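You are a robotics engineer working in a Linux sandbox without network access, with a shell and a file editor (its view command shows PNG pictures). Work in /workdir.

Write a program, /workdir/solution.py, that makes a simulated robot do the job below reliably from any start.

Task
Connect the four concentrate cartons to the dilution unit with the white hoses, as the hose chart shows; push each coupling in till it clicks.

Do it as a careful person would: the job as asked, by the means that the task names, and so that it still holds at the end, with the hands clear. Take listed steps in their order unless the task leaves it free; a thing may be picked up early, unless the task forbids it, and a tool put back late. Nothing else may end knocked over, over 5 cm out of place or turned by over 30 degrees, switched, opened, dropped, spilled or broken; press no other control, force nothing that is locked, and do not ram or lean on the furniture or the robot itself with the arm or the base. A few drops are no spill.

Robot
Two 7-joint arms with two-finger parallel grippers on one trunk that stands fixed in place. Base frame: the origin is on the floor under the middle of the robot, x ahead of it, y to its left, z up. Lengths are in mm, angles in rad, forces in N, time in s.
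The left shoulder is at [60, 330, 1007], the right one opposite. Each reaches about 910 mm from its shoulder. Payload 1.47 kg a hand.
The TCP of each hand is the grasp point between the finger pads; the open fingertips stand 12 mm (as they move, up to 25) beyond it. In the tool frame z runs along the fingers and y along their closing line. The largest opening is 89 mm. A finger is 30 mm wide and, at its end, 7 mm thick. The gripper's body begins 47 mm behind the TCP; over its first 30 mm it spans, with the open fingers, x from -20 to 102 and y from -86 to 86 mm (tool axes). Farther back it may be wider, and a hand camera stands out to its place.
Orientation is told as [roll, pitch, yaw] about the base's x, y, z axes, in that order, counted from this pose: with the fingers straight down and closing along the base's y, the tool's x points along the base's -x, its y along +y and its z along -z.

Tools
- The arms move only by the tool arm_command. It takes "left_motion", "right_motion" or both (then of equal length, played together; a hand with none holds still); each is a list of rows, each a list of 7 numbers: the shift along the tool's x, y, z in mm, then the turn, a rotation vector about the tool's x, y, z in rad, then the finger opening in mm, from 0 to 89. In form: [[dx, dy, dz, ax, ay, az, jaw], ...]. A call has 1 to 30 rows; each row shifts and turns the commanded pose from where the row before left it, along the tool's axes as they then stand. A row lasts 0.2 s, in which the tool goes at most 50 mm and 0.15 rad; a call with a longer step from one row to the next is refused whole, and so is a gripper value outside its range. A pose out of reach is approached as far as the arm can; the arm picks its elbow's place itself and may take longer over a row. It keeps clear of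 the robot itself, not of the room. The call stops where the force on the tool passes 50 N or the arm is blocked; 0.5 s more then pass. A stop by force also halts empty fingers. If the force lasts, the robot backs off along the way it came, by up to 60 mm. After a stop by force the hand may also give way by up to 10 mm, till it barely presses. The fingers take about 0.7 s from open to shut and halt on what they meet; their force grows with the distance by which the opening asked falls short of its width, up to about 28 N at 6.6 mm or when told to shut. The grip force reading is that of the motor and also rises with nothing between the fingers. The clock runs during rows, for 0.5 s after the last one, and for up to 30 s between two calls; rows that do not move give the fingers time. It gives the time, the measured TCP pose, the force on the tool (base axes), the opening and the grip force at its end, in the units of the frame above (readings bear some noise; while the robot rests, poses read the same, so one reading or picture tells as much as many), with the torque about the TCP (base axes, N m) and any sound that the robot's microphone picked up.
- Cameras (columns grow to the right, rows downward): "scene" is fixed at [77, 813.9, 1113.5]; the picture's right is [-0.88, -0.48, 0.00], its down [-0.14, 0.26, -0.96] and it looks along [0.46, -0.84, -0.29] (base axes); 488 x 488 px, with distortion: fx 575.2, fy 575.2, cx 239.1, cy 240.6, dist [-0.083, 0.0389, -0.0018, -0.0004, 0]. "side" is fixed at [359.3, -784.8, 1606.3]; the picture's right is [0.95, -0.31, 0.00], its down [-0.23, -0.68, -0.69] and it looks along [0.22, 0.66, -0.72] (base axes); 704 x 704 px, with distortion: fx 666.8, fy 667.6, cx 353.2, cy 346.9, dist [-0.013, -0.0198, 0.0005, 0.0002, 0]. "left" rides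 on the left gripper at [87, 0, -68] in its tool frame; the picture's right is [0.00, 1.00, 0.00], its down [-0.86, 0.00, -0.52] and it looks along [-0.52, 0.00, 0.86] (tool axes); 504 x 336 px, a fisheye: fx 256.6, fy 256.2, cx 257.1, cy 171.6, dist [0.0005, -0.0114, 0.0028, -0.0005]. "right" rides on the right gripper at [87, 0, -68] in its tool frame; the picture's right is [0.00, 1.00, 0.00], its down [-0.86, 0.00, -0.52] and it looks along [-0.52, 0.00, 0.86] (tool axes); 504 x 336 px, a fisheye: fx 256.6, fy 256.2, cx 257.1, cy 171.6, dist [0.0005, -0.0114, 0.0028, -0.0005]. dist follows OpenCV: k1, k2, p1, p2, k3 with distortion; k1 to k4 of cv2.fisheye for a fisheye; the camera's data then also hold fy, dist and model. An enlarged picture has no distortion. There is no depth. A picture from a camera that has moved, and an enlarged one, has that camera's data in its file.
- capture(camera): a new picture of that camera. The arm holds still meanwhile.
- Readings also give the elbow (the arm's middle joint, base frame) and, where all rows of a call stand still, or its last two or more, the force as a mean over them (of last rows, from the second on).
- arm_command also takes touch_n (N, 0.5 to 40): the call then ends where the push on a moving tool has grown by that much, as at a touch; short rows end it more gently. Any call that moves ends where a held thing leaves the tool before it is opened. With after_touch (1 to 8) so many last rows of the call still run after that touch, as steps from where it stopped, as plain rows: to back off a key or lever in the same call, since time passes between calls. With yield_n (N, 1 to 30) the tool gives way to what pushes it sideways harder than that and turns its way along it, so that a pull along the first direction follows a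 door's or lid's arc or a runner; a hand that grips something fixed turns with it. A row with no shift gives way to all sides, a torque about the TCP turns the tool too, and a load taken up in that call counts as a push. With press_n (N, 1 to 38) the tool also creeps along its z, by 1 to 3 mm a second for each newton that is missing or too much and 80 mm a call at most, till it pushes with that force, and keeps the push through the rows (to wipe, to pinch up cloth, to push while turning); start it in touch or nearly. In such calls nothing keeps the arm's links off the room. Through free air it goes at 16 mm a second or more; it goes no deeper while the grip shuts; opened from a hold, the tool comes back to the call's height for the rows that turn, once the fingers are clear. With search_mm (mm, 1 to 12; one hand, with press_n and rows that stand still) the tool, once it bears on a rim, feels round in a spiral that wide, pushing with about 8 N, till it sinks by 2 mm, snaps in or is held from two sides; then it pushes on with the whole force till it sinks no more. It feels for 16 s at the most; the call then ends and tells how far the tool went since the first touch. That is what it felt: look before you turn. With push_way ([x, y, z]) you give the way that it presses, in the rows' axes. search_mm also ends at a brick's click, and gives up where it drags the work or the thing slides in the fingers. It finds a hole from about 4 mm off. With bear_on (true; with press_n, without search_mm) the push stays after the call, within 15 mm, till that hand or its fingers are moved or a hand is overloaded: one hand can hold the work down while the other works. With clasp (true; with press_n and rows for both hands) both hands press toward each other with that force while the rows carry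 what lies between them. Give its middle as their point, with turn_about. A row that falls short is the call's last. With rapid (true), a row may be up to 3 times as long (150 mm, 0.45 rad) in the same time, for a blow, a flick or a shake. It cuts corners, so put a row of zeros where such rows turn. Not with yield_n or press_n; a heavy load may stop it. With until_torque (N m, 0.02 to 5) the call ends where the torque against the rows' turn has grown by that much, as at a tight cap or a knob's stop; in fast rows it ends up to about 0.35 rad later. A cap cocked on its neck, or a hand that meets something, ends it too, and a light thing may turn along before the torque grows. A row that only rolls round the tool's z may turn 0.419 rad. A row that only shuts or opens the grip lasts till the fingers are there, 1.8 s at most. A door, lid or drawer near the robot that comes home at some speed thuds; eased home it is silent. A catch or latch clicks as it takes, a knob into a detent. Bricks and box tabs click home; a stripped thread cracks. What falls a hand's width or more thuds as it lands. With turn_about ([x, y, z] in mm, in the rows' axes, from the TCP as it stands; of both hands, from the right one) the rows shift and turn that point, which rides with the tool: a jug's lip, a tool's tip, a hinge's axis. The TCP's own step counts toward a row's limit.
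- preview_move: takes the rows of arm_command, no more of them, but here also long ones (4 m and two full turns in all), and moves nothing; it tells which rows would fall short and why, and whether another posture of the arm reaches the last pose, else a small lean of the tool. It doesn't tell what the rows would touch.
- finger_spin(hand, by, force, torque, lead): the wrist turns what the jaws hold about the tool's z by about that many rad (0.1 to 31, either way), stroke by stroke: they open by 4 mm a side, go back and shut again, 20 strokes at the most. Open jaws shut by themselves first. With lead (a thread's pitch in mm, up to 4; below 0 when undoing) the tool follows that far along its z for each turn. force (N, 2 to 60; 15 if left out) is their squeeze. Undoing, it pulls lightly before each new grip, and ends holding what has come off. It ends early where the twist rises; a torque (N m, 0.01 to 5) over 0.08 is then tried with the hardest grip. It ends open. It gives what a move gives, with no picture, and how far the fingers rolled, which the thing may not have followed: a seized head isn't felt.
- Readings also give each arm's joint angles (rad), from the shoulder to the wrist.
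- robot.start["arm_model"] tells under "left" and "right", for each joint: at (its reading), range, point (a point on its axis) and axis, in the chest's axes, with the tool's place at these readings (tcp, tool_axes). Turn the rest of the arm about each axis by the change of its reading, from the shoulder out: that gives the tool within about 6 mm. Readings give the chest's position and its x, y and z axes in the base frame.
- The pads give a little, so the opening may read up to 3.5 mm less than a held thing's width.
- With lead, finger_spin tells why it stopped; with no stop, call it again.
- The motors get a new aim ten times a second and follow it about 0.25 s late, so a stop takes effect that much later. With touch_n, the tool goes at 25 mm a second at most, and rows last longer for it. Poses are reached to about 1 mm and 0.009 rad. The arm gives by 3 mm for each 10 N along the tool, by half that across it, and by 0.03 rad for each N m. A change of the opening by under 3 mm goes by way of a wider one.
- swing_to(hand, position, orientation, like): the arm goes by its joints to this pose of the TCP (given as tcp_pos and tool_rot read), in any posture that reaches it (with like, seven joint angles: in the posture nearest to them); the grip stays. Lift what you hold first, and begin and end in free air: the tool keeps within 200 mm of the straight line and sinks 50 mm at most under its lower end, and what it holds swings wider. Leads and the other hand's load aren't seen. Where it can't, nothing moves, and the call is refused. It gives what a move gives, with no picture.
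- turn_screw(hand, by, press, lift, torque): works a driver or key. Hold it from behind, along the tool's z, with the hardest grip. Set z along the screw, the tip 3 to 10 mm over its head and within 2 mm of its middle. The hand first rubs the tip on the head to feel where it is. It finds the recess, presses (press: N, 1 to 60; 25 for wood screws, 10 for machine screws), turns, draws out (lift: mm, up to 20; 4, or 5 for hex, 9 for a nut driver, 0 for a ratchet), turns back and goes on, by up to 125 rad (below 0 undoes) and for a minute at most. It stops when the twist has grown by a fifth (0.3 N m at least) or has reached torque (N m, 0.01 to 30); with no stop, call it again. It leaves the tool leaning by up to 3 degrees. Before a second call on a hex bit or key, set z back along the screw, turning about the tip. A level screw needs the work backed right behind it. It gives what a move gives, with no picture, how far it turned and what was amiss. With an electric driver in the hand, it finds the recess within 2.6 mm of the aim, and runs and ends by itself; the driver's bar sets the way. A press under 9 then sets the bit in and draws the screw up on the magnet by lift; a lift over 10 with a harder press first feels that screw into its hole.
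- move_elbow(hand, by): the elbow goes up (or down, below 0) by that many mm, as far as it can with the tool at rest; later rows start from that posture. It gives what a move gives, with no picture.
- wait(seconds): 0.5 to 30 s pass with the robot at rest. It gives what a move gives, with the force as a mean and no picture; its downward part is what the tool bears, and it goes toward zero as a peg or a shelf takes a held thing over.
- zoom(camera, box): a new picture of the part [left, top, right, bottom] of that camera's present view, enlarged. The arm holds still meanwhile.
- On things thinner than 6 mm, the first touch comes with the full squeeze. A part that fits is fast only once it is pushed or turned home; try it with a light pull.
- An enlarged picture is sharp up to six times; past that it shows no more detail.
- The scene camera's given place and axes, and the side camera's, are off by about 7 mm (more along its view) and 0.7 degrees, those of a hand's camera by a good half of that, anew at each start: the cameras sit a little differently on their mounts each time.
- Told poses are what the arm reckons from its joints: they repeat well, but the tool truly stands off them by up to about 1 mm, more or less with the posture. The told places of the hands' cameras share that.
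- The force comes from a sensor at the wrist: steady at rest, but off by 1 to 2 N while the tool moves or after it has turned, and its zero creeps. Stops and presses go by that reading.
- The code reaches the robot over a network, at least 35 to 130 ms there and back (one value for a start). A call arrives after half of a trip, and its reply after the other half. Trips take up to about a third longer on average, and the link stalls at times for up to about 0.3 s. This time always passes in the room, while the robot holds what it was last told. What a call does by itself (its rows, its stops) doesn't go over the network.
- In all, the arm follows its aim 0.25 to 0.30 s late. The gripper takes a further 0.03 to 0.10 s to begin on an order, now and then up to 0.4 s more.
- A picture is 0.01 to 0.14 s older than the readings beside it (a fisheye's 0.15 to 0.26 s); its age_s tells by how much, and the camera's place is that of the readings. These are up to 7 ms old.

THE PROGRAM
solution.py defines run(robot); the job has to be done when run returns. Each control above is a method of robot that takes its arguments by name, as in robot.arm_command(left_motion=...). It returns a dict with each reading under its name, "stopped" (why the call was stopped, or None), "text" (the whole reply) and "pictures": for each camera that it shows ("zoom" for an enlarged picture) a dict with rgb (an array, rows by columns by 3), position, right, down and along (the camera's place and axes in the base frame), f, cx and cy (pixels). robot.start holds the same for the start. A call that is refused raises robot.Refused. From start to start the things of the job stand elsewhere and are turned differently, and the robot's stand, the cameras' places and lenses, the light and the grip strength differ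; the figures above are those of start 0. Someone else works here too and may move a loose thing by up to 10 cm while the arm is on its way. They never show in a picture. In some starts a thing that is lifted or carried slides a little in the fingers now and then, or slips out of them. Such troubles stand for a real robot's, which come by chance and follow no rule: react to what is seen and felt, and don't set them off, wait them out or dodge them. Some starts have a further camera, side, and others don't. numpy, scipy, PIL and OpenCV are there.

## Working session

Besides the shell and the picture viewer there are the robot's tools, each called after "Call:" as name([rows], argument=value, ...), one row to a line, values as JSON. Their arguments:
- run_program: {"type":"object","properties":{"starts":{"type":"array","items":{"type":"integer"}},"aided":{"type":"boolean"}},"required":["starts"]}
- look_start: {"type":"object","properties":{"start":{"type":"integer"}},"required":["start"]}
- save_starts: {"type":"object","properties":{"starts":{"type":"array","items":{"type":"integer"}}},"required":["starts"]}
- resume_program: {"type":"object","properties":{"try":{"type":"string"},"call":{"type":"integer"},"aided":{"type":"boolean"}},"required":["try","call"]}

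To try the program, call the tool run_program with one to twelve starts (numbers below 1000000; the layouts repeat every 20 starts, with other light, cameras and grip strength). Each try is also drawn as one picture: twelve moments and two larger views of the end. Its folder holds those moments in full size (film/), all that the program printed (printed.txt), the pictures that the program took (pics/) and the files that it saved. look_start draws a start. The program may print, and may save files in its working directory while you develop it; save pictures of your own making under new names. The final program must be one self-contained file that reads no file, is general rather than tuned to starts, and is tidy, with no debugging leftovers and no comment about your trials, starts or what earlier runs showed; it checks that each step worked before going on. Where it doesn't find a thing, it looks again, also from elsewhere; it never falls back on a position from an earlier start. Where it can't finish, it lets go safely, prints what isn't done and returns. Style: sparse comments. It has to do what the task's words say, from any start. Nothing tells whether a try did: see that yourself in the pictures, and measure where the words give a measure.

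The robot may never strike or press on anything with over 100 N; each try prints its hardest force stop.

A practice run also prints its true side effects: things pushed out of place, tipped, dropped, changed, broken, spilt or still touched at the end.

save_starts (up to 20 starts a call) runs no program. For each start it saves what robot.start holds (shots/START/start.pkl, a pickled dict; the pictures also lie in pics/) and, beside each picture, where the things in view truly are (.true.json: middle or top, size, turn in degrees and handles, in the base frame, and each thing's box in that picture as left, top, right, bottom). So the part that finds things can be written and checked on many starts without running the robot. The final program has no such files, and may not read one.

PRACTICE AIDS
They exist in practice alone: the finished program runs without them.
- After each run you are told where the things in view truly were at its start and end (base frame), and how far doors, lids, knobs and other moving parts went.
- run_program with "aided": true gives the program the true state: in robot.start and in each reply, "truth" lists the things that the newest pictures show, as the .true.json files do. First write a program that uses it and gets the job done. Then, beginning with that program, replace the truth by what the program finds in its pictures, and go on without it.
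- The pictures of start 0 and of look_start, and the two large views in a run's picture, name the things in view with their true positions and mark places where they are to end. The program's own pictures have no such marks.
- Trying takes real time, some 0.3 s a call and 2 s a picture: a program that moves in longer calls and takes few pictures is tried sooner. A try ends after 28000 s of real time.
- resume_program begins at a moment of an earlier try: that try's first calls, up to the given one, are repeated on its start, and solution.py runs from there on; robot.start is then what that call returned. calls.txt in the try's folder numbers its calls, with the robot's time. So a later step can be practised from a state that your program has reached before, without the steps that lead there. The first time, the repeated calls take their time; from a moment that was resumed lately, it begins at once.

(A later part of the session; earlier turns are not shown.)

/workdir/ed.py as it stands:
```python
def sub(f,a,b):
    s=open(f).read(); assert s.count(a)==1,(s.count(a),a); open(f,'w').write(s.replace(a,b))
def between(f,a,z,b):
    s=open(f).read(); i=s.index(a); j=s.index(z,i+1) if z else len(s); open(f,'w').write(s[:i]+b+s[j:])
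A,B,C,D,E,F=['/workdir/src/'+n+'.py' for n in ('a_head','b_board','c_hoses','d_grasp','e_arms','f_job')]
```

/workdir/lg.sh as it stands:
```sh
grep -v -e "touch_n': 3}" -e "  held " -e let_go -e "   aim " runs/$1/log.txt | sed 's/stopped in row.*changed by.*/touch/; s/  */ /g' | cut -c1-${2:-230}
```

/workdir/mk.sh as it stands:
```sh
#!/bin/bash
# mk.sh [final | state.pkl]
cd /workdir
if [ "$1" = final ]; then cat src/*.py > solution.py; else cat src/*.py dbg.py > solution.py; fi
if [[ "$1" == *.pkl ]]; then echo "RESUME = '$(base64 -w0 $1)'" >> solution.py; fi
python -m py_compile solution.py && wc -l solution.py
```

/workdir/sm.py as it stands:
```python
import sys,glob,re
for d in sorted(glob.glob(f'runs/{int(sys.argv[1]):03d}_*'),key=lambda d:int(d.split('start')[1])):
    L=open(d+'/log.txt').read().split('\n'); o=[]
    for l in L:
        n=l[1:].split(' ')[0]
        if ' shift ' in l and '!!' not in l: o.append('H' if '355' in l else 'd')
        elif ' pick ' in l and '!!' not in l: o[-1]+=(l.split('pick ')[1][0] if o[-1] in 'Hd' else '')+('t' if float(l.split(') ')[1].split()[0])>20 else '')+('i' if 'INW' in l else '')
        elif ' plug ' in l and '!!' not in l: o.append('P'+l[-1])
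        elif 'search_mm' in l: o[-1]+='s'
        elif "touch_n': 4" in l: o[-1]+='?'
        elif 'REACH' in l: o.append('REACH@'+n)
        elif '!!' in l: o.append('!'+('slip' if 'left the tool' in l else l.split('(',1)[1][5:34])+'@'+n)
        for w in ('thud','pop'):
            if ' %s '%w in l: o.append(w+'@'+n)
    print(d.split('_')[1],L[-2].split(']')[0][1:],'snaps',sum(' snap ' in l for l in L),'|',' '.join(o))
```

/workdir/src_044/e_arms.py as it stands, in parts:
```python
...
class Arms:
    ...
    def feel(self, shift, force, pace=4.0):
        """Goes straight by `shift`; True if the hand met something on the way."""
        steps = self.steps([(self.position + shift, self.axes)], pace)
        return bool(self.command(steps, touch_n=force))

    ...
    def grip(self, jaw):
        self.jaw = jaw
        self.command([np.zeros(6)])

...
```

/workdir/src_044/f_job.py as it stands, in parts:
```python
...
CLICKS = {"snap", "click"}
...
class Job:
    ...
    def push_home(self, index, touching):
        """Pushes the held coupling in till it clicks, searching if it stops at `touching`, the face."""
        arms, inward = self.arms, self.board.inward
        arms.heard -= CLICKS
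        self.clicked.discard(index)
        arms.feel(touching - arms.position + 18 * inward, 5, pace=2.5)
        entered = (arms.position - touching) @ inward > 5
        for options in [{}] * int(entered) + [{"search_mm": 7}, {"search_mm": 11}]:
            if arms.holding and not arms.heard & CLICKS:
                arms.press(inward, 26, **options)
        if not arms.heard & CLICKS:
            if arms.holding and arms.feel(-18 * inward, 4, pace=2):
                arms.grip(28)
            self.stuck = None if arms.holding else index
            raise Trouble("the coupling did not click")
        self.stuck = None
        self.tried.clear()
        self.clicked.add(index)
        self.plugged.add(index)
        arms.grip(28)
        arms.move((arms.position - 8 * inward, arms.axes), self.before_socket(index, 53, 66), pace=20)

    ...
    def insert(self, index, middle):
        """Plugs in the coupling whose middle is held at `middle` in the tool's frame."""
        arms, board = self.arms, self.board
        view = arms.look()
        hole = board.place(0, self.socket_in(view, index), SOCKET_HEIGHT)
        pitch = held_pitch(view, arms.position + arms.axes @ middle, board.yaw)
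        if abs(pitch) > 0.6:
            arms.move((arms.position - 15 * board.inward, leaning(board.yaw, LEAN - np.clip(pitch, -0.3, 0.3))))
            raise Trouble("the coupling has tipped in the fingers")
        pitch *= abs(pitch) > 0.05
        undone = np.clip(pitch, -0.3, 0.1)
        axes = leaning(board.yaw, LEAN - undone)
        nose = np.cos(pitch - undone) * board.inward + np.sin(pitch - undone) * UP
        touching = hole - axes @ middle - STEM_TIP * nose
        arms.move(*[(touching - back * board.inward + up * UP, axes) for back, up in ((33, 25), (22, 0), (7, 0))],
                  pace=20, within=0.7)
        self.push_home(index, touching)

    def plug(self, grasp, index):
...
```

View /workdir/v/m.png

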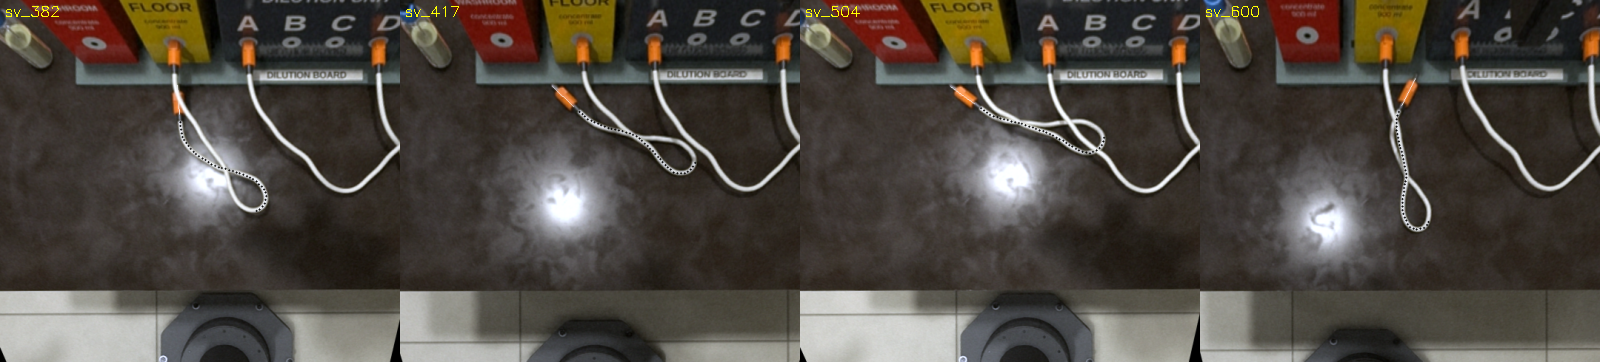

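```bash
cd /workdir && R=runs/045_start104; grep snap $R/log.txt | cut -c1-120; awk -F'[][ ]' '$2>=672 && $2<=686' $R/log.txt | cut -c1-120; echo; grep -h -B1 -A3 "cmd . {'press_n': 26} .*  None" runs/0[234]*/log.txt | grep -A2 "'press_n': 26} .*  None" | grep -v "^--" | sed "s/stopped in row.*/STOP/; s/'press_n': //; s/'search_mm'/s/" | cut -c1-100 | head -42; grep -h "cmd . {'press_n': 26} .*snap" runs/0[23]*/log.txt | wc -l
```

```text
[84 131s]     cmd r {'press_n': 26, 'search_mm': 7} [ 19.1 -78.4  76.9] F [-1.7, 0.1, 0.5] w 14.8 snap stopped in row 6 
[160 249s]     cmd r {'press_n': 26, 'search_mm': 7} [  19.6 -262.3   76. ] F [0.4, -0.1, -0.2] w 14.8 snap stopped in r
[228 361s]     cmd r {'press_n': 26} [21.7 77.8 76.3] F [-24.3, -6.8, 8.5] w 14.8 snap None
[306 478s]     cmd r {'press_n': 26} [  21.3 -166.4   76. ] F [-24.2, -1.3, 8.7] w 14.8 snap None
[375 598s]     cmd r {'press_n': 26, 'search_mm': 7} [ 16.9 166.6  78.9] F [-0.3, -0.8, -0.2] w 14.8 snap stopped in row
[677 1098s]     cmd r {'touch_n': 4} [ 24.8 -26.8  80.2] F [-0.9, -1.0, 0.7] w 14.8 snap stopped in row 4 (right hand): 
[672 1061s]     touching [ 42.9 -25.4  76.3]
[673 1061s]     cmd r {'touch_n': 5} [ 36.3 -26.7  77.1] F [2.6, 0.1, -1.3] w 14.8  stopped in row 7 (right hand): the f
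[674 1062s]     cmd r {'press_n': 26} [ 29.4 -26.3  72.6] F [-23.7, -3.6, 6.1] w 14.8  None
[675 1064s]     cmd r {'press_n': 26, 'search_mm': 7} [ 28.8 -29.3  81.1] F [-12.6, -0.7, 0.1] w 14.8  None
[676 1081s]     cmd r {'press_n': 26, 'search_mm': 11} [ 24.4 -27.2  77.4] F [-5.8, -4.9, -2.6] w 14.8  None
[677 1098s]     cmd r {'touch_n': 4} [ 24.8 -26.8  80.2] F [-0.9, -1.0, 0.7] w 14.8 snap stopped in row 4 (right hand): 
[678 1100s]   !! push_home Trouble('the coupling did not click')
[678 1100s]   let_go [ 24.8 -26.8  80.2] 27.5
[679 1102s]   reseat 4
[681 1102s]     cmd r {'touch_n': 8} [ 28.5 -25.4  72.2] F [-0.2, 0.1, -0.2] w 35.7  None
[682 1105s]     cmd r {'touch_n': 8} [ 28.4 -26.7  72.2] F [0.1, -0.2, -0.1] w 35.7  None
[683 1106s]     cmd r {'touch_n': 8} [ 28.7 -25.6  72.1] F [0.1, -0.1, 0.1] w 35.7  None
[684 1109s]     shut 15.1
[684 1109s]     touching [ 39.  -26.   72.2]
[685 1109s]     cmd r {'touch_n': 5} [ 29.6 -26.2  72.1] F [0.8, -0.2, -0.1] w 14.8  stopped in row 3 (right hand): the 
[686 1110s]     cmd r {'press_n': 26} [ 25.2 -26.2  70. ] F [-23.9, -4.2, 8.0] w 14.8  None

[202 364s]     cmd r {26} [25.5 77.3 74.4] F [-20.5, -1.9, 6.0] w 14.8  None
[203 366s]     cmd r {26, s: 7} [18.2 77.  78.4] F [0.0, 0.0, 0.8] w 14.8 snap STOP
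[205 372s] STEP (2, 6) [2, 5, 7]
[361 600s]     cmd r {26} [24.8 26.2 71.7] F [-23.8, -1.2, 5.7] w 14.7  None
[362 602s]     cmd r {26, s: 7} [20.8 25.8 73.8] F [-1.1, 0.1, 0.6] w 14.7 snap STOP
[370 624s]   let_go [ 128.9 -129.7  259.9] 89.0
[304 482s]     cmd r {26} [ 29.1 -25.9  73.1] F [-21.0, -2.1, 6.6] w 14.8  None
[305 484s]     cmd r {26, s: 7} [ 26.7 -26.5  74.5] F [-0.5, -0.1, 0.2] w 14.8 snap STOP
[307 489s] STEP (0,) [1, 2, 4, 5, 6, 7]
[314 558s]     cmd r {26} [ 29.3 -26.3  72.1] F [-22.0, -0.9, 4.9] w 14.8  None
[315 560s]     cmd r {26, s: 7} [ 28.  -27.1  72.3] F [-1.7, 0.1, 2.2] w 14.8 snap STOP
[317 572s] STEP (0,) [1, 2, 4, 5, 6, 7]
[273 450s]     cmd r {26} [ 30.1 -25.8  71.1] F [-23.9, 0.5, 4.2] w 14.8  None
[274 452s]     cmd r {26, s: 7} [ 25.7 -25.1  74.8] F [-1.7, 0.4, 0.5] w 14.8 snap STOP
[276 468s] STEP (0,) [1, 2, 4, 5, 6, 7]
[124 195s]     cmd r {26} [ 26.8 -77.5  74. ] F [-23.8, -0.9, 7.4] w 14.9  None
[125 197s]     cmd r {26, s: 7} [ 23.8 -78.5  78.1] F [-0.4, 0.1, -1.0] w 14.9 snap STOP
[127 206s] STEP (5, 7) [5]
[370 585s]     cmd r {26} [ 29.3 262.4  72.6] F [-22.9, -5.9, 3.7] w 14.8  None
[371 586s]     cmd r {26, s: 7} [ 26.7 257.8  79.2] F [-7.6, 2.8, 0.6] w 15.2  None
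[372 603s]     cmd r {26, s: 11} [ 16.2 260.2  81.7] F [-0.5, 0.3, -0.5] w 14.4 snap STOP
[263 661s]     cmd r {26} [ 22.1 -26.5  73.5] F [-24.8, -1.7, 5.2] w 14.4  None
[264 663s]     cmd r {26, s: 7} [ 21.6 -27.3  72.4] F [-1.5, 0.2, 0.0] w 14.4  STOP
[265 679s]     cmd r {26, s: 11} [ 20.7 -28.6  71.4] F [-14.3, -0.7, 2.8] w 14.4  None
[365 838s]     cmd r {26} [27.5 27.2 69.3] F [-25.5, -1.6, 7.6] w 14.8  None
[366 839s]     cmd r {26, s: 7} [20.5 25.1 74.2] F [-1.8, 0.3, -1.5] w 14.8  STOP
[367 847s]     cmd r {26, s: 11} [19.9 24.2 73.7] F [-11.1, -0.1, 1.7] w 14.8  None
[373 871s]     cmd r {26} [27.8 26.  70.2] F [-22.8, -2.6, 3.0] w 14.8  None
[374 872s]     cmd r {26, s: 7} [23.  24.8 73.6] F [-1.3, -0.9, 0.2] w 14.8 snap STOP
[382 898s]   check [0, 1, 2, 3, 4, 5, 6, 7]
[86 128s]     cmd r {26} [ 24.1 -78.5  72.3] F [-20.6, 1.6, 4.1] w 14.9  None
[87 130s]     cmd r {26, s: 7} [ 23.4 -78.4  72.8] F [-8.8, -4.3, 2.3] w 14.9  None
[88 147s]     cmd r {26, s: 11} [ 19.  -80.4  74.7] F [-0.7, -0.4, -0.9] w 14.9 snap STOP
[165 274s]     cmd r {26} [22.9 77.1 72.6] F [-19.3, -1.6, 4.5] w 14.8  None
[166 276s]     cmd r {26, s: 7} [21.4 77.  73.3] F [0.8, -0.4, -0.2] w 14.8 snap STOP
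[168 286s] STEP (2, 6) [2, 5, 7]
[190 320s]     cmd r {26} [  23.5 -166.6   72.2] F [-21.1, -1.8, 5.2] w 14.8  None
[191 322s]     cmd r {26, s: 7} [  20.4 -169.5   73.5] F [-2.1, 0.3, -0.1] w 14.8 snap STOP
[193 339s] STEP (1,) [2, 5, 6, 7]
[334 544s]     cmd r {26} [23.5 25.7 71.1] F [-21.3, -3.2, 4.5] w 14.8  None
[335 546s]     cmd r {26, s: 7} [19.6 25.6 73.6] F [-1.3, -0.3, 0.0] w 14.8 snap STOP
[343 569s]   check [0, 1, 2, 3, 4, 5, 6, 7]
238
```

```bash
cd /workdir && cat > t.py <<'EOF'
from ed import *
sub(F, '''        arms.heard -= CLICKS
        self.clicked.discard(index)
        arms.feel(touching''', '''        arms.feel(touching''')
sub(F, '''        if not arms.heard & CLICKS:
            if arms.holding and arms.feel(-18 * inward, 4, pace=2):
                arms.grip(28)
''', '''        if arms.holding and not arms.heard & CLICKS and arms.feel(-18 * inward, 4, pace=2):
            arms.grip(28)
        if not arms.heard & CLICKS:
''')
sub(F, '''        self.push_home(index, touching)
''', '''        arms.heard -= CLICKS
        self.clicked.discard(index)
        self.push_home(index, touching)
''')
EOF
python t.py && ./mk.sh && awk 'length>120' src/*.py
```

```text
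1431 solution.py
```

Call:
run_program(starts=[110,111,112,113,114,115,116,117,118,119])

```text
start 110: the program ran to its end; ended at 954 s after 598 calls; force stops 0; side effects: none; picture: runs/046_start110/film.png
truly, at the start (base frame, mm): white suction hose middle [387.0, 310.0, 734.0]; orange hose coupling middle [508.0, 317.0, 737.0], turned -95.0 degrees; orange hose coupling middle [504.0, 278.0, 737.0], turned -95.0 degrees; white suction hose middle [494.0, 165.0, 734.0]; orange hose coupling middle [611.0, 198.0, 737.0], turned -83.0 degrees; orange hose coupling middle [615.0, 159.0, 737.0], turned -83.0 degrees; white suction hose middle [364.0, 131.0, 735.0]; orange hose coupling middle [483.0, 166.0, 738.0], turned -80.0 degrees; orange hose coupling middle [483.0, 123.0, 737.0], turned -82.0 degrees; white suction hose middle [442.0, 87.0, 734.0]; orange hose coupling middle [560.0, 123.0, 737.0], turned -92.0 degrees; orange hose coupling middle [559.0, 84.0, 737.0], turned -92.0 degrees; blue spray button middle [620.0, 100.0, 837.0], slid to -0.0 (shut 0.0, open 5.0); blue spray head middle [620.0, 100.0, 805.0], turned 0.0 degrees; yellow concentrate carton middle [612.0, -121.0, 813.0], turned -89.0 degrees; red concentrate carton middle [611.0, -25.0, 813.0], turned -89.0 degrees
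truly, at the end (base frame, mm): white suction hose middle [455.0, -147.0, 773.0]; orange hose coupling middle [557.0, -26.0, 786.0], turned -89.0 degrees; orange hose coupling middle [559.0, -262.0, 786.0], turned -89.0 degrees; white suction hose middle [450.0, -220.0, 769.0]; orange hose coupling middle [560.0, -314.0, 786.0], turned 90.0 degrees; orange hose coupling middle [558.0, -122.0, 786.0], turned 92.0 degrees; white suction hose middle [463.0, -335.0, 765.0]; orange hose coupling middle [562.0, -453.0, 786.0], turned 89.0 degrees; orange hose coupling middle [558.0, -211.0, 786.0], turned 93.0 degrees; white suction hose middle [455.0, -468.0, 761.0]; orange hose coupling middle [560.0, -366.0, 786.0], turned -88.0 degrees; orange hose coupling middle [563.0, -549.0, 786.0], turned -91.0 degrees; green concentrate carton middle [619.0, -453.0, 813.0], turned -89.0 degrees; blue concentrate carton middle [620.0, -549.0, 813.0], turned -89.0 degrees; dilution unit middle [617.0, -287.0, 834.0], turned -89.0 degrees; white spray button middle [612.0, -705.0, 839.0], slid to -0.0 (shut 0.0, open 5.0)
truly, parts that move: blue spray button slides from 0 (shut) to 5 (open) mm: -0 at the start, -0 to -0 on the way, -0 at the end; white spray button slides from 0 (shut) to 5 (open) mm: -0 at the start, -0 to -0 on the way, -0 at the end; dip tube of the blue head turns from -32 (shut) to 32 (open) degrees: -0.1 at the start, -0.1 to -0.1 on the way, -0.1 at the end; dip tube of the white head turns from -32 (shut) to 32 (open) degrees: -0.1 at the start, -0.1 to -0.1 on the way, -0.1 at the end
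plugged 8

start 111: the program ran to its end; ended at 631 s after 393 calls; force stops 0; side effects: none; picture: runs/046_start111/film.png
truly, at the start (base frame, mm): white suction hose middle [462.0, 116.0, 740.0]; orange hose coupling middle [578.0, 147.0, 737.0], turned -86.0 degrees; orange hose coupling middle [581.0, 108.0, 737.0], turned -86.0 degrees; white suction hose middle [340.0, 201.0, 734.0]; orange hose coupling middle [461.0, 190.0, 737.0], turned -104.0 degrees; orange hose coupling middle [451.0, 152.0, 737.0], turned -104.0 degrees; white suction hose middle [383.0, 107.0, 734.0]; orange hose coupling middle [504.0, 108.0, 738.0], turned -99.0 degrees; orange hose coupling middle [498.0, 69.0, 737.0], turned -99.0 degrees; white suction hose middle [274.0, -34.0, 733.0]; orange hose coupling middle [383.0, 18.0, 737.0], turned -73.0 degrees; orange hose coupling middle [394.0, -19.0, 737.0], turned -73.0 degrees; yellow concentrate carton middle [600.0, -144.0, 813.0], turned -90.0 degrees; red concentrate carton middle [600.0, -48.0, 813.0], turned -90.0 degrees; blue spray button middle [570.0, 50.0, 837.0], slid to -0.0 (shut 0.0, open 5.0); blue spray head middle [570.0, 50.0, 805.0], turned 0.0 degrees
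truly, at the end (base frame, mm): white suction hose middle [435.0, -243.0, 769.0]; orange hose coupling middle [544.0, -144.0, 786.0], turned -89.0 degrees; orange hose coupling middle [544.0, -336.0, 786.0], turned -91.0 degrees; white suction hose middle [441.0, -168.0, 773.0]; orange hose coupling middle [544.0, -48.0, 785.0], turned -89.0 degrees; orange hose coupling middle [544.0, -284.0, 786.0], turned -90.0 degrees; white suction hose middle [445.0, -354.0, 767.0]; orange hose coupling middle [544.0, -475.0, 786.0], turned 89.0 degrees; orange hose coupling middle [544.0, -233.0, 786.0], turned 92.0 degrees; white suction hose middle [436.0, -480.0, 761.0]; orange hose coupling middle [544.0, -388.0, 786.0], turned -89.0 degrees; orange hose coupling middle [544.0, -571.0, 786.0], turned -91.0 degrees; green concentrate carton middle [602.0, -476.0, 813.0], turned -90.0 degrees; blue concentrate carton middle [602.0, -572.0, 813.0], turned -90.0 degrees; dilution unit middle [602.0, -310.0, 834.0], turned -90.0 degrees; white spray button middle [562.0, -755.0, 839.0], slid to -0.0 (shut 0.0, open 5.0)
truly, parts that move: blue spray button slides from 0 (shut) to 5 (open) mm: -0 at the start, -0 to -0 on the way, -0 at the end; white spray button slides from 0 (shut) to 5 (open) mm: -0 at the start, -0 to -0 on the way, -0 at the end; dip tube of the blue head turns from -32 (shut) to 32 (open) degrees: -0.1 at the start, -0.1 to -0.1 on the way, -0.1 at the end; dip tube of the white head turns from -32 (shut) to 32 (open) degrees: -0.1 at the start, -0.1 to -0.1 on the way, -0.1 at the end
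plugged 8

start 112: the program ran to its end; ended at 770 s after 454 calls; force stops 0; side effects: none; picture: runs/046_start112/film.png
truly, at the start (base frame, mm): white suction hose middle [495.0, 388.0, 734.0]; orange hose coupling middle [616.0, 377.0, 737.0], turned -104.0 degrees; orange hose coupling middle [606.0, 340.0, 737.0], turned -104.0 degrees; white suction hose middle [428.0, 229.0, 734.0]; orange hose coupling middle [535.0, 287.0, 737.0], turned -73.0 degrees; orange hose coupling middle [549.0, 248.0, 738.0], turned -71.0 degrees; white suction hose middle [525.0, 217.0, 735.0]; orange hose coupling middle [644.0, 224.0, 737.0], turned -95.0 degrees; orange hose coupling middle [645.0, 201.0, 738.0], turned -90.0 degrees; white suction hose middle [531.0, 32.0, 734.0]; orange hose coupling middle [620.0, 115.0, 737.0], turned -56.0 degrees; orange hose coupling middle [642.0, 83.0, 737.0], turned -56.0 degrees; yellow concentrate carton middle [750.0, -44.0, 813.0], turned -90.0 degrees; dilution unit middle [750.0, -210.0, 834.0], turned -90.0 degrees; red concentrate carton middle [750.0, 52.0, 813.0], turned -90.0 degrees; blue spray button middle [720.0, 150.0, 837.0], slid to -0.0 (shut 0.0, open 5.0)
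truly, at the end (base frame, mm): white suction hose middle [592.0, -67.0, 772.0]; orange hose coupling middle [694.0, 52.0, 786.0], turned -89.0 degrees; orange hose coupling middle [695.0, -184.0, 786.0], turned -90.0 degrees; white suction hose middle [586.0, -141.0, 765.0]; orange hose coupling middle [694.0, -45.0, 786.0], turned -88.0 degrees; orange hose coupling middle [696.0, -236.0, 786.0], turned -91.0 degrees; white suction hose middle [596.0, -254.0, 767.0]; orange hose coupling middle [696.0, -375.0, 786.0], turned 88.0 degrees; orange hose coupling middle [695.0, -133.0, 786.0], turned 92.0 degrees; white suction hose middle [586.0, -380.0, 771.0]; orange hose coupling middle [696.0, -289.0, 786.0], turned -88.0 degrees; orange hose coupling middle [697.0, -472.0, 786.0], turned -90.0 degrees
truly, parts that move: blue spray button slides from 0 (shut) to 5 (open) mm: -0 at the start, -0 to -0 on the way, -0 at the end; white spray button slides from 0 (shut) to 5 (open) mm: -0 at the start, -0 to -0 on the way, -0 at the end; dip tube of the white head turns from -32 (shut) to 32 (open) degrees: -0.1 at the start, -0.1 to -0.1 on the way, -0.1 at the end; dip tube of the blue head turns from -32 (shut) to 32 (open) degrees: -0.1 at the start, -0.1 to -0.1 on the way, -0.1 at the end
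plugged 8

start 113: the program ran to its end; ended at 624 s after 390 calls; force stops 0; side effects: none; picture: runs/046_start113/film.png
truly, at the start (base frame, mm): white suction hose middle [450.0, 330.0, 734.0]; orange hose coupling middle [572.0, 330.0, 737.0], turned -99.0 degrees; orange hose coupling middle [566.0, 291.0, 737.0], turned -99.0 degrees; white suction hose middle [505.0, 220.0, 734.0]; orange hose coupling middle [626.0, 236.0, 737.0], turned -91.0 degrees; orange hose coupling middle [625.0, 197.0, 737.0], turned -92.0 degrees; white suction hose middle [404.0, 174.0, 731.0]; orange hose coupling middle [515.0, 137.0, 738.0], turned 76.0 degrees; orange hose coupling middle [503.0, 110.0, 739.0], turned 53.0 degrees; white suction hose middle [424.0, 1.0, 733.0]; orange hose coupling middle [518.0, 77.0, 737.0], turned -60.0 degrees; orange hose coupling middle [538.0, 43.0, 737.0], turned -60.0 degrees; blue spray button middle [720.0, 100.0, 837.0], slid to -0.0 (shut 0.0, open 5.0); blue spray head middle [720.0, 100.0, 805.0], turned 0.0 degrees; red concentrate carton middle [694.0, -25.0, 813.0], turned -87.0 degrees; yellow concentrate carton middle [699.0, -121.0, 813.0], turned -87.0 degrees
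truly, at the end (base frame, mm): white suction hose middle [541.0, -151.0, 772.0]; orange hose coupling middle [638.0, -27.0, 786.0], turned -87.0 degrees; orange hose coupling middle [650.0, -263.0, 786.0], turned -88.0 degrees; white suction hose middle [540.0, -225.0, 763.0]; orange hose coupling middle [643.0, -124.0, 785.0], turned -86.0 degrees; orange hose coupling middle [652.0, -315.0, 786.0], turned -88.0 degrees; white suction hose middle [555.0, -339.0, 765.0]; orange hose coupling middle [659.0, -455.0, 786.0], turned 92.0 degrees; orange hose coupling middle [647.0, -212.0, 785.0], turned 95.0 degrees; white suction hose middle [551.0, -465.0, 761.0]; orange hose coupling middle [655.0, -367.0, 785.0], turned -86.0 degrees; orange hose coupling middle [664.0, -551.0, 786.0], turned -88.0 degrees
truly, parts that move: blue spray button slides from 0 (shut) to 5 (open) mm: -0 at the start, -0 to -0 on the way, -0 at the end; white spray button slides from 0 (shut) to 5 (open) mm: -0 at the start, -0 to -0 on the way, -0 at the end; dip tube of the blue head turns from -32 (shut) to 32 (open) degrees: -0.1 at the start, -0.1 to -0.1 on the way, -0.1 at the end
plugged 8

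start 114: the program ran to its end; ended at 713 s after 432 calls; force stops 0; side effects: none; picture: runs/046_start114/film.png
truly, at the start (base frame, mm): white suction hose middle [465.0, 260.0, 734.0]; orange hose coupling middle [584.0, 285.0, 737.0], turned -87.0 degrees; orange hose coupling middle [586.0, 246.0, 737.0], turned -87.0 degrees; white suction hose middle [391.0, 162.0, 734.0]; orange hose coupling middle [508.0, 193.0, 737.0], turned -84.0 degrees; orange hose coupling middle [512.0, 154.0, 737.0], turned -84.0 degrees; white suction hose middle [586.0, 138.0, 734.0]; orange hose coupling middle [707.0, 141.0, 737.0], turned -125.0 degrees; orange hose coupling middle [685.0, 109.0, 737.0], turned -125.0 degrees; white suction hose middle [387.0, 1.0, 733.0]; orange hose coupling middle [503.0, 38.0, 737.0], turned -81.0 degrees; orange hose coupling middle [508.0, 0.0, 737.0], turned -81.0 degrees; blue spray button middle [670.0, 50.0, 837.0], slid to -0.0 (shut 0.0, open 5.0); blue spray head middle [670.0, 50.0, 805.0], turned 0.0 degrees; sponge middle [690.0, 220.0, 746.0]; blue-topped spray bottle middle [670.0, 50.0, 776.0], turned 0.0 degrees
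truly, at the end (base frame, mm): white suction hose middle [541.0, -168.0, 769.0]; orange hose coupling middle [643.0, -48.0, 785.0], turned -89.0 degrees; orange hose coupling middle [644.0, -284.0, 785.0], turned -91.0 degrees; white suction hose middle [536.0, -240.0, 760.0]; orange hose coupling middle [643.0, -144.0, 785.0], turned -89.0 degrees; orange hose coupling middle [644.0, -336.0, 785.0], turned -91.0 degrees; white suction hose middle [548.0, -346.0, 765.0]; orange hose coupling middle [644.0, -476.0, 786.0], turned 89.0 degrees; orange hose coupling middle [644.0, -233.0, 786.0], turned 92.0 degrees; white suction hose middle [535.0, -481.0, 761.0]; orange hose coupling middle [643.0, -388.0, 785.0], turned -89.0 degrees; orange hose coupling middle [644.0, -572.0, 786.0], turned -91.0 degrees
truly, parts that move: blue spray button slides from 0 (shut) to 5 (open) mm: -0 at the start, -0 to -0 on the way, -0 at the end; dip tube of the white head turns from -32 (shut) to 32 (open) degrees: -0.1 at the start, -0.1 to -0.1 on the way, -0.1 at the end; white spray button slides from 0 (shut) to 5 (open) mm: -0 at the start, -0 to -0 on the way, -0 at the end; dip tube of the blue head turns from -32 (shut) to 32 (open) degrees: -0.1 at the start, -0.1 to -0.1 on the way, -0.1 at the end
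plugged 8

start 115: the program ran to its end; ended at 555 s after 358 calls; force stops 0; side effects: none; picture: runs/046_start115/film.png
truly, at the start (base frame, mm): white suction hose middle [357.0, 291.0, 734.0]; orange hose coupling middle [476.0, 316.0, 737.0], turned -87.0 degrees; orange hose coupling middle [478.0, 277.0, 737.0], turned -87.0 degrees; white suction hose middle [455.0, 153.0, 736.0]; orange hose coupling middle [564.0, 205.0, 738.0], turned -74.0 degrees; orange hose coupling middle [576.0, 168.0, 738.0], turned -75.0 degrees; white suction hose middle [349.0, 133.0, 736.0]; orange hose coupling middle [458.0, 97.0, 752.0], turned -118.0 degrees; orange hose coupling middle [467.0, 116.0, 738.0], turned -91.0 degrees; white suction hose middle [355.0, 66.0, 734.0]; orange hose coupling middle [473.0, 94.0, 737.0], turned -86.0 degrees; orange hose coupling middle [476.0, 55.0, 737.0], turned -86.0 degrees; yellow concentrate carton middle [600.0, -94.0, 813.0], turned -90.0 degrees; red concentrate carton middle [600.0, 2.0, 813.0], turned -90.0 degrees; blue spray button middle [570.0, 100.0, 837.0], slid to -0.0 (shut 0.0, open 5.0); blue spray head middle [570.0, 100.0, 805.0], turned 0.0 degrees
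truly, at the end (base frame, mm): white suction hose middle [441.0, -117.0, 769.0]; orange hose coupling middle [543.0, 2.0, 785.0], turned -89.0 degrees; orange hose coupling middle [544.0, -234.0, 785.0], turned -91.0 degrees; white suction hose middle [436.0, -190.0, 766.0]; orange hose coupling middle [544.0, -286.0, 785.0], turned 89.0 degrees; orange hose coupling middle [544.0, -95.0, 785.0], turned 91.0 degrees; white suction hose middle [436.0, -430.0, 763.0]; orange hose coupling middle [545.0, -522.0, 785.0], turned 89.0 degrees; orange hose coupling middle [544.0, -339.0, 785.0], turned 92.0 degrees; white suction hose middle [444.0, -306.0, 768.0]; orange hose coupling middle [544.0, -183.0, 786.0], turned -88.0 degrees; orange hose coupling middle [545.0, -426.0, 786.0], turned -91.0 degrees; green concentrate carton middle [602.0, -426.0, 813.0], turned -90.0 degrees; blue concentrate carton middle [602.0, -522.0, 813.0], turned -90.0 degrees; white spray button middle [562.0, -705.0, 839.0], slid to -0.0 (shut 0.0, open 5.0); white spray head middle [562.0, -705.0, 807.0], turned 70.0 degrees
truly, parts that move: blue spray button slides from 0 (shut) to 5 (open) mm: -0 at the start, -0 to -0 on the way, -0 at the end; white spray button slides from 0 (shut) to 5 (open) mm: -0 at the start, -0 to -0 on the way, -0 at the end; dip tube of the blue head turns from -32 (shut) to 32 (open) degrees: -0.1 at the start, -0.1 to -0.1 on the way, -0.1 at the end; dip tube of the white head turns from -32 (shut) to 32 (open) degrees: -0.1 at the start, -0.1 to -0.1 on the way, -0.1 at the end
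plugged 8

start 116: the program ran to its end; ended at 713 s after 411 calls; force stops 0; side effects: none; picture: runs/046_start116/film.png
truly, at the start (base frame, mm): white suction hose middle [494.0, 266.0, 734.0]; orange hose coupling middle [615.0, 275.0, 737.0], turned -95.0 degrees; orange hose coupling middle [612.0, 236.0, 737.0], turned -95.0 degrees; white suction hose middle [614.0, 138.0, 734.0]; orange hose coupling middle [725.0, 140.0, 737.0], turned -79.0 degrees; orange hose coupling middle [732.0, 101.0, 737.0], turned -79.0 degrees; white suction hose middle [483.0, 129.0, 734.0]; orange hose coupling middle [604.0, 120.0, 737.0], turned -102.0 degrees; orange hose coupling middle [595.0, 82.0, 737.0], turned -103.0 degrees; white suction hose middle [489.0, 50.0, 734.0]; orange hose coupling middle [609.0, 30.0, 737.0], turned -109.0 degrees; orange hose coupling middle [596.0, -6.0, 737.0], turned -108.0 degrees
truly, at the end (base frame, mm): white suction hose middle [592.0, -167.0, 767.0]; orange hose coupling middle [693.0, -49.0, 785.0], turned -89.0 degrees; orange hose coupling middle [694.0, -284.0, 786.0], turned -90.0 degrees; white suction hose middle [589.0, -230.0, 764.0]; orange hose coupling middle [693.0, -145.0, 786.0], turned -89.0 degrees; orange hose coupling middle [693.0, -336.0, 786.0], turned -90.0 degrees; white suction hose middle [593.0, -356.0, 765.0]; orange hose coupling middle [693.0, -233.0, 785.0], turned -88.0 degrees; orange hose coupling middle [693.0, -476.0, 786.0], turned -92.0 degrees; white suction hose middle [585.0, -481.0, 761.0]; orange hose coupling middle [693.0, -389.0, 785.0], turned -89.0 degrees; orange hose coupling middle [693.0, -572.0, 786.0], turned -91.0 degrees
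truly, parts that move: blue spray button slides from 0 (shut) to 5 (open) mm: -0 at the start, -0 to -0 on the way, -0 at the end; dip tube of the white head turns from -32 (shut) to 32 (open) degrees: -0.1 at the start, -0.1 to -0.1 on the way, -0.1 at the end; white spray button slides from 0 (shut) to 5 (open) mm: -0 at the start, -0 to -0 on the way, -0 at the end; dip tube of the blue head turns from -32 (shut) to 32 (open) degrees: -0.1 at the start, -0.1 to -0.1 on the way, -0.1 at the end
plugged 8

start 117: the program ran to its end; ended at 723 s after 454 calls; force stops 0; side effects: none; picture: runs/046_start117/film.png
truly, at the start (base frame, mm): white suction hose middle [354.0, 191.0, 734.0]; orange hose coupling middle [473.0, 214.0, 737.0], turned -88.0 degrees; orange hose coupling middle [474.0, 175.0, 737.0], turned -88.0 degrees; white suction hose middle [351.0, 61.0, 734.0]; orange hose coupling middle [470.0, 87.0, 737.0], turned -87.0 degrees; orange hose coupling middle [472.0, 48.0, 737.0], turned -87.0 degrees; white suction hose middle [484.0, 67.0, 736.0]; orange hose coupling middle [600.0, 98.0, 738.0], turned -82.0 degrees; orange hose coupling middle [605.0, 59.0, 738.0], turned -82.0 degrees; white suction hose middle [408.0, -33.0, 734.0]; orange hose coupling middle [528.0, -18.0, 737.0], turned -92.0 degrees; orange hose coupling middle [527.0, -57.0, 737.0], turned -92.0 degrees; blue spray button middle [620.0, 0.0, 837.0], slid to -0.0 (shut 0.0, open 5.0); blue spray head middle [620.0, 0.0, 805.0], turned 0.0 degrees; red concentrate carton middle [650.0, -98.0, 813.0], turned -90.0 degrees; yellow concentrate carton middle [650.0, -194.0, 813.0], turned -90.0 degrees
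truly, at the end (base frame, mm): white suction hose middle [492.0, -218.0, 771.0]; orange hose coupling middle [594.0, -98.0, 785.0], turned -89.0 degrees; orange hose coupling middle [594.0, -334.0, 786.0], turned -90.0 degrees; white suction hose middle [496.0, -405.0, 766.0]; orange hose coupling middle [594.0, -526.0, 786.0], turned 89.0 degrees; orange hose coupling middle [594.0, -283.0, 786.0], turned 91.0 degrees; white suction hose middle [485.0, -288.0, 765.0]; orange hose coupling middle [594.0, -194.0, 786.0], turned -90.0 degrees; orange hose coupling middle [594.0, -386.0, 786.0], turned -90.0 degrees; white suction hose middle [485.0, -531.0, 761.0]; orange hose coupling middle [594.0, -439.0, 786.0], turned -89.0 degrees; orange hose coupling middle [594.0, -622.0, 786.0], turned -91.0 degrees; green concentrate carton middle [651.0, -526.0, 813.0], turned -90.0 degrees; dilution unit middle [652.0, -360.0, 834.0], turned -90.0 degrees
truly, parts that move: blue spray button slides from 0 (shut) to 5 (open) mm: -0 at the start, -0 to -0 on the way, -0 at the end; dip tube of the white head turns from -32 (shut) to 32 (open) degrees: -0.1 at the start, -0.1 to -0.1 on the way, -0.1 at the end; white spray button slides from 0 (shut) to 5 (open) mm: -0 at the start, -0 to -0 on the way, -0 at the end; dip tube of the blue head turns from -32 (shut) to 32 (open) degrees: -0.1 at the start, -0.1 to -0.1 on the way, -0.1 at the end
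plugged 8

start 118: the program ran to its end; ended at 748 s after 416 calls; force stops 0; side effects: none; picture: runs/046_start118/film.png
truly, at the start (base frame, mm): white suction hose middle [473.0, 261.0, 734.0]; orange hose coupling middle [594.0, 264.0, 737.0], turned -98.0 degrees; orange hose coupling middle [589.0, 225.0, 737.0], turned -98.0 degrees; white suction hose middle [455.0, 172.0, 734.0]; orange hose coupling middle [576.0, 187.0, 737.0], turned -92.0 degrees; orange hose coupling middle [575.0, 148.0, 737.0], turned -92.0 degrees; white suction hose middle [400.0, 99.0, 748.0]; orange hose coupling middle [513.0, 136.0, 738.0], turned -80.0 degrees; orange hose coupling middle [520.0, 108.0, 739.0], turned -67.0 degrees; white suction hose middle [463.0, 55.0, 734.0]; orange hose coupling middle [582.0, 26.0, 737.0], turned -111.0 degrees; orange hose coupling middle [564.0, -8.0, 737.0], turned -111.0 degrees; red concentrate carton middle [682.0, -72.0, 813.0], turned -88.0 degrees; yellow concentrate carton middle [686.0, -168.0, 813.0], turned -88.0 degrees; blue spray button middle [670.0, 50.0, 837.0], slid to -0.0 (shut 0.0, open 5.0); blue spray head middle [670.0, 50.0, 805.0], turned 0.0 degrees
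truly, at the end (base frame, mm): white suction hose middle [529.0, -196.0, 770.0]; orange hose coupling middle [627.0, -74.0, 786.0], turned -88.0 degrees; orange hose coupling middle [635.0, -310.0, 786.0], turned -89.0 degrees; white suction hose middle [525.0, -270.0, 765.0]; orange hose coupling middle [630.0, -171.0, 786.0], turned -87.0 degrees; orange hose coupling middle [636.0, -362.0, 786.0], turned -89.0 degrees; white suction hose middle [537.0, -385.0, 768.0]; orange hose coupling middle [633.0, -258.0, 786.0], turned -87.0 degrees; orange hose coupling middle [641.0, -502.0, 786.0], turned -89.0 degrees; white suction hose middle [534.0, -510.0, 764.0]; orange hose coupling middle [644.0, -598.0, 786.0], turned 91.0 degrees; orange hose coupling middle [638.0, -414.0, 785.0], turned 93.0 degrees
truly, parts that move: blue spray button slides from 0 (shut) to 5 (open) mm: -0 at the start, -0 to -0 on the way, -0 at the end; dip tube of the blue head turns from -32 (shut) to 32 (open) degrees: -0.1 at the start, -0.1 to -0.1 on the way, -0.1 at the end; white spray button slides from 0 (shut) to 5 (open) mm: -0 at the start, -0 to -0 on the way, -0 at the end
plugged 8

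start 119: the program ran to its end; ended at 562 s after 347 calls; force stops 0; side effects: none; picture: runs/046_start119/film.png
truly, at the start (base frame, mm): white suction hose middle [361.0, 266.0, 734.0]; orange hose coupling middle [481.0, 281.0, 737.0], turned -92.0 degrees; orange hose coupling middle [480.0, 242.0, 737.0], turned -92.0 degrees; white suction hose middle [377.0, 182.0, 734.0]; orange hose coupling middle [497.0, 205.0, 737.0], turned -88.0 degrees; orange hose coupling middle [498.0, 166.0, 737.0], turned -88.0 degrees; white suction hose middle [410.0, 81.0, 734.0]; orange hose coupling middle [523.0, 126.0, 737.0], turned -77.0 degrees; orange hose coupling middle [532.0, 88.0, 737.0], turned -77.0 degrees; white suction hose middle [369.0, 19.0, 734.0]; orange hose coupling middle [489.0, 41.0, 737.0], turned -88.0 degrees; orange hose coupling middle [490.0, 2.0, 737.0], turned -88.0 degrees; yellow concentrate carton middle [650.0, -144.0, 813.0], turned -90.0 degrees; red concentrate carton middle [650.0, -48.0, 813.0], turned -90.0 degrees; blue spray button middle [620.0, 50.0, 837.0], slid to -0.0 (shut 0.0, open 5.0); blue spray head middle [620.0, 50.0, 805.0], turned 0.0 degrees
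truly, at the end (base frame, mm): white suction hose middle [491.0, -167.0, 767.0]; orange hose coupling middle [593.0, -48.0, 785.0], turned -89.0 degrees; orange hose coupling middle [593.0, -284.0, 785.0], turned -91.0 degrees; white suction hose middle [485.0, -241.0, 763.0]; orange hose coupling middle [593.0, -144.0, 785.0], turned -89.0 degrees; orange hose coupling middle [593.0, -336.0, 785.0], turned -91.0 degrees; white suction hose middle [494.0, -355.0, 765.0]; orange hose coupling middle [593.0, -233.0, 786.0], turned -88.0 degrees; orange hose coupling middle [593.0, -476.0, 786.0], turned -91.0 degrees; white suction hose middle [485.0, -481.0, 760.0]; orange hose coupling middle [593.0, -389.0, 786.0], turned -89.0 degrees; orange hose coupling middle [593.0, -572.0, 786.0], turned -91.0 degrees; green concentrate carton middle [651.0, -476.0, 813.0], turned -90.0 degrees; blue concentrate carton middle [651.0, -572.0, 813.0], turned -90.0 degrees
truly, parts that move: blue spray button slides from 0 (shut) to 5 (open) mm: -0 at the start, -0 to -0 on the way, -0 at the end; dip tube of the white head turns from -32 (shut) to 32 (open) degrees: -0.1 at the start, -0.1 to -0.1 on the way, -0.1 at the end; white spray button slides from 0 (shut) to 5 (open) mm: -0 at the start, -0 to -0 on the way, -0 at the end; dip tube of the blue head turns from -32 (shut) to 32 (open) degrees: -0.1 at the start, -0.1 to -0.1 on the way, -0.1 at the end
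plugged 8
```

```bash
cd /workdir; python sm.py 046 | cut -c1-420
```

```text
start110 598 954s snaps 8 | drt P5i P7i Hrt drt Hrt drt P2ss P6s Hlt Hrt drt P1ss? !coupling did not click')@339 P1s drt drt drt drt drt !hose is not where it was')@472 drt P4 dl P0s P3s
start111 393 631s snaps 8 | REACH@34 dr P5is P7i Hrt !fingers did not get down to t@137 Hrt drt P2s P6s Hrt !fingers did not get down to t@241 drt P1s P4s dr P0 P3s
start112 454 770s snaps 8 | dr P5i P7ss? !coupling did not click')@114 !coupling has dropped from its@120 drt P7s Hlt drt P2is P6 dl P1s P4s dl P0 P3 !slip@397 drt P3
start113 390 624s snaps 8 | REACH@35 dr P5i P7i Hlt Hrt drt P2 P6 dlt P1i P4 dl P0 P3
start114 432 712s snaps 8 | REACH@35 dr P5is P7i Hlt drt Hrt Hrt dri P2i P6 dr P1 P4 dl P0 P3
start115 358 555s snaps 8 | Hrt P5s P7is dr P2 P6s Hlt drt P1s P4 dr P0 P3
start116 411 713s snaps 8 | REACH@34 dr P5i P7i dr P2i P6 Hlt dr P1i drti P4 dl P0 !slip@350 P0 P3
start117 454 723s snaps 8 | REACH@35 dr P5i P7i Hrt Hrti drt Hrt P2s P6 drt P1s P4 !slip@310 drt P4 dr P0 thud@393 !slip@396 P0 P3
start118 416 748s snaps 8 | REACH@36 Hrt Hrti drti Hrti P5s P7is dr P2is P6i dr P1is P4s dlt P0s P3
start119 347 562s snaps 8 | REACH@35 dr P5is P7i dr P2i P6 dr P1 P4 dr P0 P3
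```

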